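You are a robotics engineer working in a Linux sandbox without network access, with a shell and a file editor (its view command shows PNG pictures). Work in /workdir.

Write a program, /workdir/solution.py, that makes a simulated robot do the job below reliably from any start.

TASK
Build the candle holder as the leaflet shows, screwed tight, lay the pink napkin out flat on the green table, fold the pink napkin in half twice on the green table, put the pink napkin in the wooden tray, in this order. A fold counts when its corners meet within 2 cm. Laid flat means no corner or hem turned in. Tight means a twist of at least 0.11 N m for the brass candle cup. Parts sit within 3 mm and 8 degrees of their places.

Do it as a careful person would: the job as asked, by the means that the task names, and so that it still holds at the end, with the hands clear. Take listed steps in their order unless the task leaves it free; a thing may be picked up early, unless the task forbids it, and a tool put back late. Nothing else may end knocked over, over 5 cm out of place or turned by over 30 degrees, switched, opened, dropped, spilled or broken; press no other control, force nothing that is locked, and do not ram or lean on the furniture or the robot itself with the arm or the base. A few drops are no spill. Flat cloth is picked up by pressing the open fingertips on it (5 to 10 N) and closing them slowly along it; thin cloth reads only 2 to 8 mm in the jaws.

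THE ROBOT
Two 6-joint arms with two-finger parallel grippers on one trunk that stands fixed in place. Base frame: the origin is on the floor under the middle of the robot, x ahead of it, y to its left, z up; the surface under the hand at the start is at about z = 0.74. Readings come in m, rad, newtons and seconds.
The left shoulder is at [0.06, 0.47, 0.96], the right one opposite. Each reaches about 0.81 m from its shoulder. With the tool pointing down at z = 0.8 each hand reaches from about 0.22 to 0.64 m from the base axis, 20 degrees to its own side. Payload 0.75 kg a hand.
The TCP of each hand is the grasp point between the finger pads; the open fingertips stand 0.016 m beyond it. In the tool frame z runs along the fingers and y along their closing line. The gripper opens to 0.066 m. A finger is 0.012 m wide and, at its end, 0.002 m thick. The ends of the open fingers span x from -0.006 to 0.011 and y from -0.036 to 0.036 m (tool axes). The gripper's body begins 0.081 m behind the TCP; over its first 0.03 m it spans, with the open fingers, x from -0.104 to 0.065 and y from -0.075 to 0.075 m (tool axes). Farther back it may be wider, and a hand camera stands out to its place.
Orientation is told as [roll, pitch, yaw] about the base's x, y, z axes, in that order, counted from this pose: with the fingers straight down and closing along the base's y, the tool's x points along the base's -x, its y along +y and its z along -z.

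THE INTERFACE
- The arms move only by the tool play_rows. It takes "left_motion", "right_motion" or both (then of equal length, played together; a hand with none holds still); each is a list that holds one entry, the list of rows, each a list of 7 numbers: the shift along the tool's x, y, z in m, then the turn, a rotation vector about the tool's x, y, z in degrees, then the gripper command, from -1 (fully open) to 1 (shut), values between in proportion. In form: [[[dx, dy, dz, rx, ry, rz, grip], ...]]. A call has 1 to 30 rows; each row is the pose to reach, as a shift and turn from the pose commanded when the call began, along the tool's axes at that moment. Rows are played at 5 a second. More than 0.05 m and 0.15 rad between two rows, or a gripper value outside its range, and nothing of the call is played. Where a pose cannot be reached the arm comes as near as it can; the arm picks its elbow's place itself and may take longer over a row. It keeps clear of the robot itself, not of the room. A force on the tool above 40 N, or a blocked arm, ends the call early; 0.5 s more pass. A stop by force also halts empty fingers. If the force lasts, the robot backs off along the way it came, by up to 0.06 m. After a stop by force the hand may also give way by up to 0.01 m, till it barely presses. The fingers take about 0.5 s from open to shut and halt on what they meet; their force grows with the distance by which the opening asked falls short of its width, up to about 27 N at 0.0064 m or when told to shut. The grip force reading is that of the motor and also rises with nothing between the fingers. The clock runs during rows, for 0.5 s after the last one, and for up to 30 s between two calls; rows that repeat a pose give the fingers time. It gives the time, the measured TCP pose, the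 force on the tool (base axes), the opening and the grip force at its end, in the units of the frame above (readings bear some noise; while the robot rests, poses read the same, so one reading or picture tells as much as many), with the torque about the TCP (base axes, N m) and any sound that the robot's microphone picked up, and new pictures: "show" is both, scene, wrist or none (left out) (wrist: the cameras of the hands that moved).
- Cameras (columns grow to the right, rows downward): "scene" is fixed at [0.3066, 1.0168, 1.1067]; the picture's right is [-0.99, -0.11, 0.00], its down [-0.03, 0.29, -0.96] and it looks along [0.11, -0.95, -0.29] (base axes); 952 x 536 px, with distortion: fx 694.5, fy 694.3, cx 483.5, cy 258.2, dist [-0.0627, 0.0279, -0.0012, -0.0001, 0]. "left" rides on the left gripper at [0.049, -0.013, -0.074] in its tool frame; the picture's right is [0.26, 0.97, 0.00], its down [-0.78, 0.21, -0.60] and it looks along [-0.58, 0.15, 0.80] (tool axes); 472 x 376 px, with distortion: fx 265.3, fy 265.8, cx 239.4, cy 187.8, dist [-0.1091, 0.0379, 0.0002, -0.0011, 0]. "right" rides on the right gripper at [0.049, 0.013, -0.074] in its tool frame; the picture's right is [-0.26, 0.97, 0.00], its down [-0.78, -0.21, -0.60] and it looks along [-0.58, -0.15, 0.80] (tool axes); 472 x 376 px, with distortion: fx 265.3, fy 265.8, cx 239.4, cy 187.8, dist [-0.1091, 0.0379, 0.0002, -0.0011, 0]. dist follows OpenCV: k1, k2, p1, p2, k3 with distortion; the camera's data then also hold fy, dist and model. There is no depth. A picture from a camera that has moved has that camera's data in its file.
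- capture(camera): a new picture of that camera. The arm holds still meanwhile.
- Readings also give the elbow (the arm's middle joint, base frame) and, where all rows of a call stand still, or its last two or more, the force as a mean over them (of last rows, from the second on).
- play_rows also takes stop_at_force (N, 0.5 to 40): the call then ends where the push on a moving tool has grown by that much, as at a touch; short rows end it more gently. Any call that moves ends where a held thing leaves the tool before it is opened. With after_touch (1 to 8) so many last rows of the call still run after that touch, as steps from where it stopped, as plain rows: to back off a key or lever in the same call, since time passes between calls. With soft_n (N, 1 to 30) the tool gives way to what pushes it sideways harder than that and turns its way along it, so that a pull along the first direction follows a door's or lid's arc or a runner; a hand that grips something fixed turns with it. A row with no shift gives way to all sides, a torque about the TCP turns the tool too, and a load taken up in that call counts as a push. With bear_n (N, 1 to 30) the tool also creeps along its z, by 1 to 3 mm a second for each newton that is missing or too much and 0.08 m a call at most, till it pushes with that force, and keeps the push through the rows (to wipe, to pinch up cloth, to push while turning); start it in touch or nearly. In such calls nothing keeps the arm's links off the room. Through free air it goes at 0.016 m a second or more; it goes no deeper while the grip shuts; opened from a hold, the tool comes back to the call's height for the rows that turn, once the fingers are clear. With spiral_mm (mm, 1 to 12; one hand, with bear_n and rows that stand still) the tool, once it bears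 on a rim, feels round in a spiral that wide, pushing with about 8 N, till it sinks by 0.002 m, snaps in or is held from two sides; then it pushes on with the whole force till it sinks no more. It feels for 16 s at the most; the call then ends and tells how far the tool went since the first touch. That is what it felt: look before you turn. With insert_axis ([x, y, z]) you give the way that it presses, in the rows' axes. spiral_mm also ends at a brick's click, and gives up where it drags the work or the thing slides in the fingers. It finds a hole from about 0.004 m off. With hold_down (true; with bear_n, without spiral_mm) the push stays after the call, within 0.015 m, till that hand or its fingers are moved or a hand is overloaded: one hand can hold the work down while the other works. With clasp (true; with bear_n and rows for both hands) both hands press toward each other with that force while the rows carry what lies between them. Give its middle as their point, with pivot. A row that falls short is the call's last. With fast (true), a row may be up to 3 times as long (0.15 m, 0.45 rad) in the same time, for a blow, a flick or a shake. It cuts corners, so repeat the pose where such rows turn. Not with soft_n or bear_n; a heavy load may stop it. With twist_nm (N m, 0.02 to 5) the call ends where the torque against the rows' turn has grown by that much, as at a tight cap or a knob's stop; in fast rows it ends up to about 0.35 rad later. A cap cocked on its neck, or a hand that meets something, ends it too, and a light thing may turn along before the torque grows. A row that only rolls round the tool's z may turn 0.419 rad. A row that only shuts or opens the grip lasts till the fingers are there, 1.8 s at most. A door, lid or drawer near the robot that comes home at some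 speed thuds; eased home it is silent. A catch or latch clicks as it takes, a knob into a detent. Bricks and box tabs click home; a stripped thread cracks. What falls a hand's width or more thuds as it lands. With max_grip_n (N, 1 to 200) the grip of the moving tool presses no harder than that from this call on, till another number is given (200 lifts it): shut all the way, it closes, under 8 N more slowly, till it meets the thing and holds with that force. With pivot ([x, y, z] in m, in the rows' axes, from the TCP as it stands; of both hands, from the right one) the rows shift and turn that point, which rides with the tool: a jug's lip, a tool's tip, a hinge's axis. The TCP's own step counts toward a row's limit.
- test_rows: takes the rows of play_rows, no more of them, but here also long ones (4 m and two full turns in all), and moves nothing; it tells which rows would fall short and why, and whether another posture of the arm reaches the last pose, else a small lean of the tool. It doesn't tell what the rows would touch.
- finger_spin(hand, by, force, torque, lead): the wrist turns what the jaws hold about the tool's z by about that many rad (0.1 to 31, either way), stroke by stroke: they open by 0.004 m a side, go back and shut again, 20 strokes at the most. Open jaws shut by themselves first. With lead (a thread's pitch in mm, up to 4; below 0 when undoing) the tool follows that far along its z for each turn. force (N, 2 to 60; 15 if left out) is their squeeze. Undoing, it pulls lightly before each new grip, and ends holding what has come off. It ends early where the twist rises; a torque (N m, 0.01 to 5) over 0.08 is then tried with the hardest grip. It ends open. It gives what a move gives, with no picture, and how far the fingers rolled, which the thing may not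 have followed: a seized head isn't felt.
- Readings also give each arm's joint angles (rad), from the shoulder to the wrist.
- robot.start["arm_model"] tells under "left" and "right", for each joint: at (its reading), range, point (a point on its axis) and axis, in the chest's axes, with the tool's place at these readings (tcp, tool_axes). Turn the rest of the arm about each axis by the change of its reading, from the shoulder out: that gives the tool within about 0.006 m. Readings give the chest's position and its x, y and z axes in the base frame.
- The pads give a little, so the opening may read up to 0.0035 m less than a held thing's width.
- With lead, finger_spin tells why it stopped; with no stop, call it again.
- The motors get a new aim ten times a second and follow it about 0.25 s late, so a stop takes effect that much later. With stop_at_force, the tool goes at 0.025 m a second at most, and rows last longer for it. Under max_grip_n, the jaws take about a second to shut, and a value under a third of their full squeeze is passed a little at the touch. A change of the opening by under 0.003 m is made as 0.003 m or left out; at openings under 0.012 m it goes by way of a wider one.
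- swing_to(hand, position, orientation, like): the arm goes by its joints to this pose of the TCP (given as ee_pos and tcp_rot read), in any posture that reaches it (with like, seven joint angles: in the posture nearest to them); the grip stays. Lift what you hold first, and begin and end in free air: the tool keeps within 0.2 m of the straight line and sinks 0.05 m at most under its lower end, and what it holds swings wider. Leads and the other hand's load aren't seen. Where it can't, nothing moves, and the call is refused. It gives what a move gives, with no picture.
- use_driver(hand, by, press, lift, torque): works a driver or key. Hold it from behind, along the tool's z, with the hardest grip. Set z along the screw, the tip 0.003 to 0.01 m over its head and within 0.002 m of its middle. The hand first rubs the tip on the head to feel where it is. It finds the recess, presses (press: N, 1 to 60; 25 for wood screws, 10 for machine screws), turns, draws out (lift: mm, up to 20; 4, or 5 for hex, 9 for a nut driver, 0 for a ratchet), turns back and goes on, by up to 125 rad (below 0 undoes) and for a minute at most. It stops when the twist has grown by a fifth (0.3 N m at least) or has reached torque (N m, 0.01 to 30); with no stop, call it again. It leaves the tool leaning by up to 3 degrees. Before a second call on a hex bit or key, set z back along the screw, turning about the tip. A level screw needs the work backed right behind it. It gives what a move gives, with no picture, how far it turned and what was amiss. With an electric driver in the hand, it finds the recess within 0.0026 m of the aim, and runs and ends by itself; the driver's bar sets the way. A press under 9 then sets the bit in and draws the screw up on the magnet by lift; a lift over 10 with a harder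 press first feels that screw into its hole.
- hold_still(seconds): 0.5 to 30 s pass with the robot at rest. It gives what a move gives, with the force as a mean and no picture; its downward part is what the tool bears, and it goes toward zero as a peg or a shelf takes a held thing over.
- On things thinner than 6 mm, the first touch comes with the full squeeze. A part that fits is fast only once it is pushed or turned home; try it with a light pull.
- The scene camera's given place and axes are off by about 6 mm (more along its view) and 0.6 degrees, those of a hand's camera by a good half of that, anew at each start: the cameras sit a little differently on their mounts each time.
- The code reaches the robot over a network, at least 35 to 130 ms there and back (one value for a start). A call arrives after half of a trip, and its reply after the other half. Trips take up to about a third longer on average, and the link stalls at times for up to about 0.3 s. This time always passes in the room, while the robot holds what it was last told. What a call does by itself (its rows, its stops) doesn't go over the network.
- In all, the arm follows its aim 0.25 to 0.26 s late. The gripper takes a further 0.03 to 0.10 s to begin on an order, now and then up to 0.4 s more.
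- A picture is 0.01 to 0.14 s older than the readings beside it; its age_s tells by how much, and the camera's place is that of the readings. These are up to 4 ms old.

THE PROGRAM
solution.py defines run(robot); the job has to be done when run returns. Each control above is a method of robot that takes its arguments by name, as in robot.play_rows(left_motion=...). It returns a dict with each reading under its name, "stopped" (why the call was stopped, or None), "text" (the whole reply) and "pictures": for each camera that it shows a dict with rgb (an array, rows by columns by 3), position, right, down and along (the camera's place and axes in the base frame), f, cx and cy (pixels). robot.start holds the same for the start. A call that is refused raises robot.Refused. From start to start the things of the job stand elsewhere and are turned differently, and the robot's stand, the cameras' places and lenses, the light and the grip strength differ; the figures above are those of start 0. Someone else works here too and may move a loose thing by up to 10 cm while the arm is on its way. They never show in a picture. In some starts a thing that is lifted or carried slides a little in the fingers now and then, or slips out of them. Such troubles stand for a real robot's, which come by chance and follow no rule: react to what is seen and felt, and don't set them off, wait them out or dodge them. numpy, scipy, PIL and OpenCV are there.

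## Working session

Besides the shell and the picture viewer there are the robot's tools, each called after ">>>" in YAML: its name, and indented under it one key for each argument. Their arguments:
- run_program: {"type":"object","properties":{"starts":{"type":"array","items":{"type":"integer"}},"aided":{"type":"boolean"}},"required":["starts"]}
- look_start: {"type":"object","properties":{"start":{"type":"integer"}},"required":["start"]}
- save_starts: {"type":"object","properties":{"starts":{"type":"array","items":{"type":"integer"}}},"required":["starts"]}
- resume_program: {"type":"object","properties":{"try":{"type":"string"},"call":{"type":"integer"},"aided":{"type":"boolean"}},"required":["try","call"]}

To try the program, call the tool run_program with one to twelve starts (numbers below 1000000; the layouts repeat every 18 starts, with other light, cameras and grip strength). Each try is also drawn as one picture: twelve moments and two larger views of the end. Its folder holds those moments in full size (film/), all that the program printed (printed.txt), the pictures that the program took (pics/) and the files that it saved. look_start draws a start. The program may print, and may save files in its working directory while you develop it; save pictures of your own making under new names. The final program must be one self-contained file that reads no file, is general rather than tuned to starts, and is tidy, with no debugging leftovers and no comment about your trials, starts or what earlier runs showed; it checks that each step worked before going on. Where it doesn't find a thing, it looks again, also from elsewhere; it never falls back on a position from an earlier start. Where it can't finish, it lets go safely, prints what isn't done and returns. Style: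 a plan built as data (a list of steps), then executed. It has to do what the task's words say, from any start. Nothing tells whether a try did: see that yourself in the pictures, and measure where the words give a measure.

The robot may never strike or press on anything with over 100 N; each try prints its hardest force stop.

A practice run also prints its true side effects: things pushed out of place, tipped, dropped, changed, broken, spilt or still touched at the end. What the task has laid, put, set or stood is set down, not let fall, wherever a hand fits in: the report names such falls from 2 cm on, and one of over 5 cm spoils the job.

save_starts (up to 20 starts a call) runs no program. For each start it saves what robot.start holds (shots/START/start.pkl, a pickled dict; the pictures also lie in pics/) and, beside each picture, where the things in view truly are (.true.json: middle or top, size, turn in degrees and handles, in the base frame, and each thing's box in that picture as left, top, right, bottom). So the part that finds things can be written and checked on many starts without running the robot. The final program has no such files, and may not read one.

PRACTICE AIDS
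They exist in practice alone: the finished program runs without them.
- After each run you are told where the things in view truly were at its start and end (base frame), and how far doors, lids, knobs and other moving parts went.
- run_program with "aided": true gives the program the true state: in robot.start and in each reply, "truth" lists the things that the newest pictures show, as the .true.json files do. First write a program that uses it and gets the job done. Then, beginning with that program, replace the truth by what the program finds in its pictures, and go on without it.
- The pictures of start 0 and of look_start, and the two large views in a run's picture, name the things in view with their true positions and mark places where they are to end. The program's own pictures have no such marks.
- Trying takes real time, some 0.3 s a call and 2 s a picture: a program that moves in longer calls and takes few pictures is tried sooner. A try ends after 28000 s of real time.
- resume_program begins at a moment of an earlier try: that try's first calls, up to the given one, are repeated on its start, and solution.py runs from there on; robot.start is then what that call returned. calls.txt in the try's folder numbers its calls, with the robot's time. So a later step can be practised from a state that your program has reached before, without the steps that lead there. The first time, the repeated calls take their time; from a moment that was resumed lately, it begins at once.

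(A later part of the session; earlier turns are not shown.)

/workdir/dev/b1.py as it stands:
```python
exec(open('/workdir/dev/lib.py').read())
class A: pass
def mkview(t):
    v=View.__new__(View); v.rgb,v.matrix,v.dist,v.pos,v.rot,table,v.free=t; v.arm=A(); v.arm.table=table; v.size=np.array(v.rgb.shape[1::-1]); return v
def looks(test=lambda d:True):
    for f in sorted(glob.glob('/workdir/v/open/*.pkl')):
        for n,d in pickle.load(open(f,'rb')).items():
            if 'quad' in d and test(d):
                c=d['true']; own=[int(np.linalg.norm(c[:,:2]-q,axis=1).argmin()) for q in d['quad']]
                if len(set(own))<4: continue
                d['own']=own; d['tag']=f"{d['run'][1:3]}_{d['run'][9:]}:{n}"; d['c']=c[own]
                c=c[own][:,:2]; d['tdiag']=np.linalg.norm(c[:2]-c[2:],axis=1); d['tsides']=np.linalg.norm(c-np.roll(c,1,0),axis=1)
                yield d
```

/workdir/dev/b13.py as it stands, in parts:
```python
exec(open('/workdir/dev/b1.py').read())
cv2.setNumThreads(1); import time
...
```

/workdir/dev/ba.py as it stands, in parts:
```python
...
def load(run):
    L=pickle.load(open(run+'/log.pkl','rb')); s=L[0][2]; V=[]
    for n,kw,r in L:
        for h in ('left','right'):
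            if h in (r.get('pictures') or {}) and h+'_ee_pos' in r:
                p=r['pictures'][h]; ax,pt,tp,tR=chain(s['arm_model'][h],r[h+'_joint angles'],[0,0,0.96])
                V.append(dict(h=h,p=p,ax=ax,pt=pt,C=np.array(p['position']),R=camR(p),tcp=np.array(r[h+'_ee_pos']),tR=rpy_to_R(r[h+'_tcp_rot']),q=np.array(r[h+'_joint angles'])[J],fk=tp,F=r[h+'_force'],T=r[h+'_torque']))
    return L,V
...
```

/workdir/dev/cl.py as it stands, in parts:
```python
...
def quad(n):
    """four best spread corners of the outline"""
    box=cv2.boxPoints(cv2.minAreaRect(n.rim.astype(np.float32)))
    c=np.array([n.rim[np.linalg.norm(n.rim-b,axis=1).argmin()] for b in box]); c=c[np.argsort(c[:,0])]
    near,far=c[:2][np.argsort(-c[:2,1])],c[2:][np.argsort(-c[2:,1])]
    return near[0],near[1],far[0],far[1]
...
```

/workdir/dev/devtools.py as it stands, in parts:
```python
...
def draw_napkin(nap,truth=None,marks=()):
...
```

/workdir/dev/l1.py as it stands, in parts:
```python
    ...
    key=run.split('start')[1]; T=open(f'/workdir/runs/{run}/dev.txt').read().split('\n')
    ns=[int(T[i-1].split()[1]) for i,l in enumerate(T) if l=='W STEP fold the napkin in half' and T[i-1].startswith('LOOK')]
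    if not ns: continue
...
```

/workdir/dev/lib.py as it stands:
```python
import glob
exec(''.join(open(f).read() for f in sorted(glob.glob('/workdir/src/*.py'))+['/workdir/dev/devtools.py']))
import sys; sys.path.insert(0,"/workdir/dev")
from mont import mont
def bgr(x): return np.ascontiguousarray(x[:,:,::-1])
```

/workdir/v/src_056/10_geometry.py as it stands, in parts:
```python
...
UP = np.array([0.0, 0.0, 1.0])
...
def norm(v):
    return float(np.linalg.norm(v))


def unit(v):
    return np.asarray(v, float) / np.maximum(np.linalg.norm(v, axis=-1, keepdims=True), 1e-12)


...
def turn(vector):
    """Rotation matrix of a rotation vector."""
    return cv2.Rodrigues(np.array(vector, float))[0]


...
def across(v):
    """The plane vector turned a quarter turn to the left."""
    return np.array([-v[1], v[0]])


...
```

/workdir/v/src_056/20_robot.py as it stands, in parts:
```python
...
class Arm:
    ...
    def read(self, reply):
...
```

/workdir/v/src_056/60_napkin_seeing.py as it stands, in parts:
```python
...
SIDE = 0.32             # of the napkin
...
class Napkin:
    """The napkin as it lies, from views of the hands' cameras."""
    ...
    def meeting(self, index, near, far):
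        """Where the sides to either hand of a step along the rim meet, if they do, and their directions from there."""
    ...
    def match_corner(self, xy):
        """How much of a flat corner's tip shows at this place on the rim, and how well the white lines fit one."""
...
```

```bash
cd /workdir; cat > dev/c24.py <<'E'
exec(open('/workdir/dev/b1.py').read())
rows=[]
for f in sorted(glob.glob('v/fold2/*.pkl')):
    for d in pickle.load(open(f,'rb')):
        c=d['c']; gap=np.linalg.norm(c[:,None]-c[None],axis=2).max()
        try: n=Napkin([mkview(t) for t in d['views']],c[:,:2].mean(0)*0+ (np.array([0.46,0.02]) if d['kind']=='F' else np.array([0.5,-0.32])))
        except Exception as e: print(f,e); continue
        k=np.linalg.norm(n.quad-c[:,:2].mean(0),axis=1).argmin()
        R=n.middle+np.array([(1,1),(1,-1),(-1,1),(-1,-1)])*n.sizes/2@turn(UP*n.angle)[:2,:2].T
        r=R[np.linalg.norm(R-n.quad[k],axis=1).argmin()]; blunt=np.linalg.norm(n.rim-r,axis=1).min()
        i=int(np.linalg.norm(n.rim-n.quad[k],axis=1).argmin()); xy,a,b=n.meeting(i,25,70)
        b2=np.linalg.norm(n.rim-xy,axis=1).min()
        # width across the open corner 8 and 14 mm from its tip
        dia=unit(n.quad[k]-n.quad[k-2]); u=(n.rim@dia).max()-n.rim@dia; w=[np.ptp(n.rim[u<t]@across(dia)) for t in (0.004,0.008,0.014)]
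        t=n.match_corner(n.quad[k])
        rows.append((d['kind'],gap,f"{d['run'][1:].replace('_start','_'):7} {d['kind']} gap {1000*gap:3.0f} sizes {np.sort(n.sizes*1000).round()} sum {1000*(n.sizes.sum()-SIDE):3.0f} area {n.area/SIDE**2:.3f} blunt {1000*blunt:4.1f} {1000*b2:4.1f} w {(1000*np.array(w)).round()} tip {t[0]:.2f} line {t[1]:.2f} ang {a@b:5.2f}"))
        cv2.imwrite(f"v/fold2/{d['run']}_{d['n']}.png",draw_napkin(n,dict(own_corners=c),n.quad))
for r in sorted(rows): print(r[2])
E
python3 dev/c24.py
```

```text
55_32   F gap   7 sizes [163. 167.] sum  10 area 0.261 blunt 10.4  8.2 w [19. 32. 44.] tip 0.91 line 0.90 ang -0.01
54_130  F gap   8 sizes [166. 172.] sum  18 area 0.266 blunt 14.4  0.4 w [19. 28. 39.] tip 0.86 line 0.77 ang -0.19
56_22   F gap   9 sizes [168. 170.] sum  18 area 0.262 blunt 13.4  0.3 w [19. 28. 40.] tip 0.88 line 0.76 ang -0.24
56_30   F gap  10 sizes [160. 168.] sum   8 area 0.256 blunt  7.7  3.2 w [16. 25. 38.] tip 0.87 line 0.80 ang -0.04
54_22   F gap  10 sizes [163. 170.] sum  13 area 0.258 blunt 11.7  4.0 w [17. 26. 38.] tip 0.91 line 0.87 ang  0.00
54_47   F gap  11 sizes [163. 166.] sum   9 area 0.257 blunt  8.4  5.2 w [18. 28. 39.] tip 0.81 line 0.85 ang  0.01
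56_29   F gap  12 sizes [161. 167.] sum   8 area 0.253 blunt 12.8  8.7 w [29. 37. 47.] tip 0.90 line 0.72 ang  0.04
55_18   F gap  12 sizes [166. 171.] sum  17 area 0.267 blunt 14.0  0.3 w [21. 29. 43.] tip 0.93 line 0.73 ang -0.28
55_26   F gap  13 sizes [161. 168.] sum   8 area 0.249 blunt 16.0 13.0 w [28. 39. 51.] tip 0.75 line 0.82 ang  0.09
56_34   F gap  13 sizes [161. 169.] sum  10 area 0.260 blunt 12.3  0.9 w [27. 35. 45.] tip 0.92 line 0.77 ang -0.21
56_35   F gap  13 sizes [162. 168.] sum   9 area 0.254 blunt  9.9  3.8 w [21. 29. 38.] tip 1.00 line 0.82 ang -0.07
54_76   F gap  13 sizes [163. 167.] sum  10 area 0.254 blunt  9.9  5.4 w [18. 26. 39.] tip 0.74 line 0.87 ang  0.03
56_29   F gap  16 sizes [163. 169.] sum  12 area 0.256 blunt 13.3 12.5 w [31. 38. 49.] tip 0.92 line 0.70 ang  0.03
55_31   F gap  18 sizes [167. 173.] sum  20 area 0.265 blunt  9.4 10.1 w [17. 32. 42.] tip 0.37 line 0.76 ang  0.10
54_112  F gap  18 sizes [163. 167.] sum  10 area 0.260 blunt 12.0 11.5 w [27. 36. 48.] tip 0.68 line 0.83 ang  0.01
52_112  F gap  19 sizes [168. 172.] sum  20 area 0.267 blunt 12.0  5.6 w [18. 27. 45.] tip 0.28 line 0.36 ang -0.10
54_11   F gap  22 sizes [164. 172.] sum  16 area 0.268 blunt 12.1 11.9 w [28. 37. 50.] tip 0.53 line 0.75 ang  0.01
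53_76   F gap  23 sizes [171. 171.] sum  22 area 0.264 blunt 12.3 16.2 w [14. 26. 44.] tip 0.58 line 0.68 ang  0.27
55_20   F gap  23 sizes [159. 166.] sum   5 area 0.251 blunt 11.5  6.6 w [27. 34. 43.] tip 0.73 line 0.76 ang -0.06
54_58   F gap  24 sizes [168. 177.] sum  25 area 0.269 blunt  9.4 12.1 w [18. 28. 45.] tip 0.13 line 0.48 ang  0.11
54_4    F gap  27 sizes [166. 178.] sum  25 area 0.268 blunt 11.7  5.7 w [21. 30. 41.] tip 0.64 line 0.87 ang  0.00
55_27   F gap  28 sizes [163. 166.] sum   9 area 0.256 blunt  9.4  3.7 w [17. 26. 39.] tip 0.91 line 0.88 ang -0.03
56_39   F gap  29 sizes [161. 166.] sum   7 area 0.252 blunt 10.7  8.3 w [24. 34. 47.] tip 0.87 line 0.77 ang -0.01
55_25   F gap  31 sizes [162. 167.] sum  10 area 0.258 blunt  8.9  7.9 w [15. 28. 43.] tip 0.86 line 0.71 ang  0.02
55_21   F gap  34 sizes [165. 171.] sum  17 area 0.261 blunt 13.9 13.5 w [20. 36. 51.] tip 0.73 line 0.89 ang  0.04
56_35   F gap  35 sizes [172. 175.] sum  26 area 0.267 blunt 16.1 16.2 w [20. 44. 53.] tip -0.24 line 0.31 ang  0.10
52_40   F gap  37 sizes [174. 178.] sum  32 area 0.275 blunt 11.4 12.6 w [17. 26. 49.] tip -0.13 line 0.40 ang  0.07
52_11   F gap  44 sizes [156. 192.] sum  28 area 0.267 blunt 17.7 13.0 w [21. 27. 48.] tip 0.26 line 0.72 ang  0.08
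56_33   F gap  48 sizes [179. 184.] sum  43 area 0.279 blunt 23.5  5.8 w [16. 27. 61.] tip 0.90 line 0.66 ang -0.38
53_4    F gap  51 sizes [181. 183.] sum  44 area 0.289 blunt 10.6  6.7 w [15. 24. 39.] tip 0.76 line 0.37 ang -0.01
56_33   F gap  57 sizes [182. 183.] sum  45 area 0.288 blunt 25.8  0.5 w [16. 29. 41.] tip 1.01 line 0.50 ang -0.32
53_76   F gap  61 sizes [169. 188.] sum  37 area 0.276 blunt 12.2 20.9 w [15. 34. 46.] tip 0.02 line 0.30 ang  0.39
53_130  F gap  65 sizes [164. 166.] sum  11 area 0.181 blunt 22.3  3.8 w [18. 46. 58.] tip 1.35 line 0.05 ang -0.54
53_1    F gap  70 sizes [144. 175.] sum  -1 area 0.151 blunt 20.5 28.3 w [40. 47. 54.] tip -0.27 line 0.14 ang  0.38
53_130  F gap  72 sizes [165. 182.] sum  27 area 0.268 blunt 21.6  5.9 w [11. 20. 30.] tip 1.04 line 0.19 ang -0.60
53_112  F gap  72 sizes [170. 185.] sum  35 area 0.287 blunt 15.9  5.5 w [25. 33. 42.] tip 0.79 line 0.77 ang -0.10
52_58   F gap  75 sizes [153. 180.] sum  12 area 0.182 blunt 26.0 10.0 w [43. 49. 56.] tip 0.40 line 0.20 ang -0.11
53_1    F gap  75 sizes [177. 191.] sum  48 area 0.294 blunt 22.1 14.5 w [17. 27. 55.] tip 0.44 line 0.47 ang -0.03
53_112  F gap  78 sizes [180. 184.] sum  43 area 0.297 blunt  8.4  4.7 w [15. 23. 35.] tip 0.85 line 0.58 ang -0.02
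52_94   F gap  85 sizes [161. 172.] sum  13 area 0.228 blunt 40.5  1.2 w [17. 28. 44.] tip 0.86 line 0.43 ang -0.69
52_47   F gap  88 sizes [154. 164.] sum  -2 area 0.215 blunt 40.2 13.7 w [35. 54. 83.] tip 0.79 line 0.53 ang -0.34
52_130  F gap  90 sizes [182. 188.] sum  50 area 0.269 blunt 28.2  3.4 w [17. 26. 38.] tip 0.93 line 0.79 ang -0.05
52_1    F gap  91 sizes [173. 175.] sum  29 area 0.257 blunt 24.6  1.0 w [23. 32. 45.] tip 1.16 line 0.54 ang -0.35
53_11   F gap  91 sizes [116. 214.] sum  10 area 0.170 blunt 45.2  4.2 w [ 73. 100. 113.] tip 0.95 line 0.22 ang -0.41
53_47   F gap  96 sizes [165. 167.] sum  12 area 0.254 blunt 10.4  8.8 w [25. 31. 44.] tip 0.83 line 0.57 ang  0.04
52_29   F gap 102 sizes [156. 167.] sum   3 area 0.225 blunt 28.2 14.3 w [15. 23. 52.] tip 0.44 line 0.53 ang  0.08
53_47   F gap 102 sizes [168. 171.] sum  20 area 0.264 blunt 11.8  5.7 w [17. 27. 39.] tip 1.04 line 0.39 ang -0.01
53_22   F gap 104 sizes [165. 166.] sum  11 area 0.177 blunt 13.5 17.0 w [16. 30. 43.] tip 0.40 line 0.47 ang  0.20
53_22   F gap 106 sizes [167. 172.] sum  19 area 0.264 blunt 13.4  4.0 w [14. 22. 41.] tip 0.76 line 0.28 ang -0.07
52_76   F gap 108 sizes [195. 199.] sum  74 area 0.302 blunt 48.9 11.3 w [20. 29. 56.] tip 0.79 line 0.74 ang -0.10
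52_4    F gap 109 sizes [190. 209.] sum  79 area 0.294 blunt 49.5  0.4 w [19. 29. 39.] tip 1.09 line 0.44 ang -0.36
54_94   F gap 115 sizes [185. 219.] sum  84 area 0.306 blunt 62.8  1.1 w [18. 27. 39.] tip 1.15 line 0.38 ang -0.54
55_23   F gap 117 sizes [195. 200.] sum  76 area 0.295 blunt 54.1  2.1 w [24. 34. 44.] tip 0.60 line 0.37 ang -0.25
55_26   F gap 121 sizes [202. 206.] sum  88 area 0.308 blunt 46.6  6.6 w [23. 32. 43.] tip 0.68 line 0.73 ang  0.02
54_40   F gap 127 sizes [182. 187.] sum  49 area 0.274 blunt 30.1  2.2 w [21. 30. 41.] tip 0.97 line 0.52 ang -0.29
53_94   F gap 135 sizes [157. 166.] sum   3 area 0.240 blunt  9.4  7.8 w [17. 24. 43.] tip 0.78 line 0.08 ang -0.01
53_94   F gap 143 sizes [161. 174.] sum  15 area 0.255 blunt  8.5  6.3 w [21. 28. 39.] tip 0.99 line 0.30 ang -0.01
55_20   F gap 156 sizes [202. 209.] sum  91 area 0.298 blunt 49.4  5.5 w [20. 30. 42.] tip 0.93 line 0.76 ang -0.04
53_29   F gap 158 sizes [114. 202.] sum  -4 area 0.131 blunt 60.3  9.9 w [21. 34. 48.] tip 0.57 line 0.28 ang  0.06
52_22   F gap 161 sizes [173. 203.] sum  56 area 0.286 blunt 21.2  8.0 w [20. 31. 43.] tip 0.65 line 0.63 ang  0.04
53_29   F gap 207 sizes [177. 179.] sum  36 area 0.271 blunt  9.4  1.6 w [15. 25. 37.] tip 0.81 line 0.69 ang -0.16
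53_11   F gap 231 sizes [169. 175.] sum  23 area 0.272 blunt  9.0  5.3 w [20. 28. 39.] tip 1.01 line 0.62 ang -0.02
55_26   T gap  10 sizes [168. 170.] sum  18 area 0.265 blunt  7.7  3.5 w [13. 20. 33.] tip -1.25 line 0.55 ang -0.01
56_22   T gap  10 sizes [161. 167.] sum   9 area 0.249 blunt  5.0  5.6 w [12. 23. 35.] tip 0.42 line 0.76 ang  0.05
56_34   T gap  10 sizes [167. 169.] sum  16 area 0.256 blunt  5.8  6.0 w [12. 25. 37.] tip 0.50 line 0.79 ang  0.06
55_27   T gap  11 sizes [162. 166.] sum   8 area 0.220 blunt 10.8 19.3 w [24. 33. 45.] tip -0.18 line 0.70 ang  0.31
55_18   T gap  13 sizes [166. 169.] sum  16 area 0.247 blunt 10.4  8.5 w [22. 31. 42.] tip -0.64 line 0.84 ang  0.06
56_29   T gap  15 sizes [163. 169.] sum  12 area 0.247 blunt  6.6  6.4 w [14. 24. 37.] tip 0.77 line 0.85 ang  0.04
56_30   T gap  15 sizes [166. 170.] sum  16 area 0.237 blunt  4.2  2.8 w [10. 21. 31.] tip -0.17 line 0.88 ang  0.07
56_29   T gap  15 sizes [162. 172.] sum  14 area 0.242 blunt  8.1  5.9 w [22. 29. 36.] tip 0.46 line 0.69 ang -0.05
56_35   T gap  15 sizes [165. 169.] sum  14 area 0.246 blunt 11.1 12.1 w [27. 34. 46.] tip 0.07 line 0.82 ang  0.06
55_31   T gap  17 sizes [165. 179.] sum  24 area 0.255 blunt  9.9  8.2 w [21. 28. 41.] tip -1.94 line 0.71 ang  0.06
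55_25   T gap  25 sizes [164. 166.] sum  10 area 0.239 blunt 12.1 10.2 w [27. 34. 45.] tip -0.56 line 0.79 ang  0.05
55_21   T gap  28 sizes [168. 175.] sum  24 area 0.268 blunt  8.8  8.1 w [21. 29. 39.] tip 0.00 line 0.00 ang  0.06
55_20   T gap  28 sizes [171. 189.] sum  40 area 0.265 blunt  8.8 16.4 w [20. 27. 41.] tip 0.00 line 0.00 ang  0.29
56_35   T gap  31 sizes [172. 175.] sum  27 area 0.243 blunt 11.5 10.3 w [11. 24. 46.] tip 0.24 line 0.31 ang  0.01
55_32   T gap  35 sizes [175. 180.] sum  36 area 0.278 blunt  5.9  3.4 w [15. 23. 33.] tip 2.64 line -0.10 ang -0.06
```

```bash
cd /workdir; for s in 055_start25 055_start27 055_start21 055_start20 055_start32 054_start4 054_start11 054_start58; do echo "== $s"; awk '/^W STEP/{p=($0 ~ /fold the napkin|in the tray/)} p&&/^(W (carried|held|STEP)|LOOK)/' runs/$s/dev.txt | sed -E 's/^LOOK ([0-9]+) .* (\[\[.*)/LOOK \1 \2/; s/W STEP fold the napkin//' | tail -n 22 | uniq | cut -c1-150; done
```

```text
== 055_start25
 in half
W carried [0.0019, 0.0022] [[610, -67, 9], [590, -65, 8], [545, 242, 3], [543, 232, 20]]
W carried [0.0019, 0.0022] [[560, -73, 6], [555, -76, 1], [499, 236, 1], [490, 226, 2]]
LOOK 633 [[559, -73, 6], [553, -75, 1], [499, 236, 1], [489, 226, 2]]
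 in half again
W held 0.0024 0.0022 [[497, -59, 7], [494, -62, 1], [444, 200, 1], [430, 190, 2]]
W carried [0.0022, 0.0022] [[614, -52, 13], [599, -59, 1], [594, -42, 7], [580, -53, 18]]
W carried [0.002, 0.0022] [[583, -8, 9], [577, -17, 1], [573, -5, 3], [553, 0, 1]]
LOOK 661 [[582, -7, 8], [577, -17, 1], [573, -4, 3], [553, 1, 1]]
W STEP put the napkin in the tray
W carried [0.0027] [[514, 55, 6], [518, 42, 1], [513, 54, 2], [494, 49, 2]]
W carried [0.0027] [[420, 60, 6], [432, 51, 1], [420, 57, 2], [409, 41, 2]]
W carried [0.0027] [[384, -208, 11], [398, -205, 6], [389, -211, 7], [400, -227, 7]]
LOOK 687 [[385, -211, 12], [399, -207, 6], [390, -213, 7], [402, -229, 7]]
== 055_start27
 in half
W carried [0.0019, 0.0019] [[543, 250, 8], [616, -63, 9], [595, -68, 4], [546, 239, 15]]
W carried [0.0019, 0.0019] [[501, 245, 2], [558, -72, 1], [551, -75, 1], [483, 229, 2]]
LOOK 529 [[501, 245, 2], [556, -72, 1], [550, -75, 1], [483, 229, 2]]
 in half again
W held 0.0027 0.0038 [[435, 212, 3], [487, -67, 2], [486, -68, 1], [423, 196, 2]]
W carried [0.0024, 0.0038] [[602, -33, 12], [631, -56, 22], [625, -47, 19], [594, -42, 20]]
W carried [0.0024, 0.0038] [[566, 5, 1], [581, -1, 3], [582, 0, 2], [556, -6, 0]]
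LOOK 559 [[566, 5, 1], [581, -1, 3], [582, 0, 2], [555, -6, 0]]
W STEP put the napkin in the tray
W carried [0.0027] [[496, 71, 1], [494, 76, 3], [502, 71, 2], [500, 64, 1]]
W carried [0.0027] [[391, 39, 1], [386, 42, 2], [394, 45, 1], [398, 38, 1]]
W carried [0.0027] [[485, -325, 6], [485, -333, 10], [485, -324, 10], [489, -325, 6]]
LOOK 588 [[482, -330, 6], [483, -338, 11], [482, -328, 11], [485, -328, 6]]
== 055_start21
 in half
W carried [0.0023, 0.0023] [[534, 263, 5], [598, -54, 6], [582, -58, 4], [531, 251, 10]]
W carried [0.0023, 0.0023] [[497, 253, 5], [553, -64, 2], [549, -66, 1], [485, 237, 10]]
LOOK 413 [[496, 253, 5], [553, -64, 2], [549, -66, 1], [485, 237, 9]]
 in half again
W held 0.002 0.0043 [[432, 215, 3], [485, -54, 3], [485, -62, 1], [420, 200, 7]]
W carried [0.002, 0.0043] [[588, -17, 1], [610, -38, 13], [601, -39, 1], [579, -28, 14]]
W carried [0.002, 0.0043] [[564, 4, 1], [569, -4, 3], [570, -13, 1], [539, -2, 1]]
LOOK 441 [[564, 4, 1], [569, -4, 3], [570, -12, 1], [538, -2, 1]]
W STEP put the napkin in the tray
W carried [0.0027] [[504, 60, 1], [494, 54, 4], [509, 47, 1], [485, 40, 1]]
W carried [0.0027] [[385, 52, 1], [385, 45, 3], [400, 49, 1], [391, 26, 1]]
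W carried [0.0023] [[359, -308, 6], [364, -325, 10], [372, -305, 8], [382, -325, 7]]
LOOK 468 [[359, -310, 7], [364, -327, 10], [371, -307, 7], [382, -326, 7]]
== 055_start20
LOOK 448 [[569, -68, 2], [561, -69, 1], [490, 242, 1], [499, 241, 2]]
 in half again
W held 0.0018 0.0023 [[494, -70, 2], [486, -83, 1], [428, 209, 1], [435, 208, 2]]
W carried [0.0018, 0.0023] [[588, -46, 10], [470, -131, 1], [492, -42, 4], [573, -37, 3]]
W carried [0.0018, 0.0023] [[560, 11, 2], [477, -121, 1], [469, -29, 1], [548, 8, 1]]
LOOK 482 [[560, 11, 2], [476, -121, 1], [469, -30, 1], [548, 8, 1]]
 in half
W carried [0.0018, 0.002] [[540, 262, 1], [550, 257, 3], [591, -56, 18], [587, -54, 3]]
W carried [0.0018, 0.002] [[492, 259, 1], [500, 252, 3], [548, -64, 1], [553, -59, 1]]
LOOK 603 [[491, 258, 1], [498, 251, 3], [548, -65, 1], [553, -60, 1]]
 in half again
LOOK 620 [[497, 252, 1], [512, 232, 4], [554, -46, 2], [557, -51, 1]]
W held 0.0023 0.0016 [[441, 217, 1], [450, 202, 4], [487, -46, 2], [493, -51, 1]]
W carried [0.0025, 0.0016] [[592, -8, 2], [585, -5, 5], [585, -45, 21], [587, -42, 8]]
W carried [0.0023, 0.0016] [[572, 34, 2], [565, 39, 1], [558, 23, 3], [560, 16, 2]]
LOOK 648 [[566, 36, 2], [559, 41, 1], [552, 24, 3], [555, 18, 2]]
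W STEP put the napkin in the tray
W carried [0.0027] [[480, 94, 2], [473, 97, 1], [468, 80, 3], [478, 73, 2]]
W carried [0.0027] [[357, 68, 2], [349, 67, 1], [356, 50, 3], [368, 50, 2]]
W carried [0.0027] [[294, -262, 7], [292, -270, 6], [314, -269, 8], [317, -256, 7]]
LOOK 674 [[289, -265, 7], [287, -273, 6], [310, -272, 8], [311, -258, 7]]
== 055_start32
 in half
W carried [0.0018, 0.0018] [[544, 255, 5], [613, -58, 11], [595, -57, 10], [535, 252, 1]]
W carried [0.0018, 0.0018] [[499, 250, 7], [557, -64, 2], [545, -65, 1], [497, 248, 1]]
LOOK 360 [[499, 251, 7], [555, -64, 2], [544, -65, 1], [497, 249, 1]]
 in half again
W held 0.0029 0.0022 [[432, 213, 7], [487, -67, 2], [481, -66, 1], [433, 213, 1]]
W carried [0.0029, 0.0022] [[593, -33, 6], [624, -62, 19], [612, -58, 17], [600, -39, 4]]
W carried [0.0029, 0.0022] [[571, 2, 1], [576, -1, 3], [570, -1, 2], [573, -5, 1]]
LOOK 388 [[570, 3, 1], [574, 0, 3], [569, 0, 2], [571, -4, 1]]
W STEP put the napkin in the tray
W carried [0.0014] [[529, 43, 1], [510, 23, 4], [515, 26, 3], [533, 38, 1]]
W carried [0.0014] [[442, 62, 1], [444, 32, 4], [445, 37, 3], [449, 60, 1]]
W carried [0.0014] [[412, -193, 6], [438, -212, 9], [437, -208, 8], [413, -187, 6]]
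LOOK 414 [[409, -196, 6], [435, -216, 9], [434, -210, 8], [410, -191, 6]]
== 054_start4
 in half
W carried [0.0015, 0.0021] [[553, 256, 6], [620, -59, 4], [596, -67, 1], [523, 247, 1]]
W carried [0.0015, 0.0021] [[502, 246, 10], [563, -67, 2], [563, -71, 1], [506, 247, 1]]
LOOK 77 [[494, 237, 10], [569, -74, 2], [569, -77, 1], [499, 238, 1]]
 in half again
W held 0.0028 0.0022 [[450, 205, 10], [525, -53, 2], [526, -55, 1], [455, 206, 1]]
W carried [0.0028, 0.0021] [[582, -53, 11], [618, -79, 35], [611, -70, 21], [591, -59, 10]]
W carried [0.0028, 0.0021] [[559, -10, 1], [576, 4, 1], [575, -6, 1], [561, -18, 1]]
LOOK 109 [[559, -10, 1], [576, 5, 1], [575, -6, 1], [561, -17, 1]]
== 054_start11
 in half
W carried [0.0019, 0.0019] [[547, 262, 9], [611, -52, 2], [602, -54, 1], [547, 260, 6]]
W carried [0.0019, 0.0019] [[508, 246, 2], [558, -70, 3], [554, -71, 1], [505, 245, 1]]
LOOK 104 [[507, 245, 2], [557, -70, 3], [553, -71, 1], [504, 244, 1]]
 in half again
W held 0.003 0.0019 [[446, 214, 2], [501, -60, 4], [499, -63, 1], [445, 214, 1]]
W carried [0.003, 0.0019] [[604, 13, 29], [630, -27, 46], [623, -22, 28], [601, 10, 24]]
W carried [0.003, 0.0019] [[570, 38, 1], [576, 28, 5], [578, 17, 1], [573, 24, 1]]
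LOOK 136 [[569, 38, 1], [575, 28, 5], [577, 18, 1], [572, 24, 1]]
== 054_start58
 in half
W carried [0.0018, 0.0019] [[559, 255, 11], [618, -59, 14], [605, -65, 9], [545, 250, 3]]
W carried [0.0018, 0.0019] [[497, 247, 8], [559, -67, 4], [556, -72, 3], [500, 244, 1]]
LOOK 65 [[497, 247, 8], [558, -67, 3], [556, -72, 3], [500, 244, 1]]
 in half again
W held 0.0031 0.0016 [[463, 193, 6], [504, -58, 3], [503, -64, 1], [459, 206, 1]]
W carried [0.003, 0.0016] [[583, -51, 19], [605, -73, 22], [592, -69, 5], [588, -54, 3]]
W carried [0.003, 0.0016] [[546, -20, 1], [559, -23, 7], [555, -40, 2], [553, -43, 1]]
LOOK 97 [[546, -20, 1], [559, -23, 7], [556, -40, 2], [553, -43, 1]]
```

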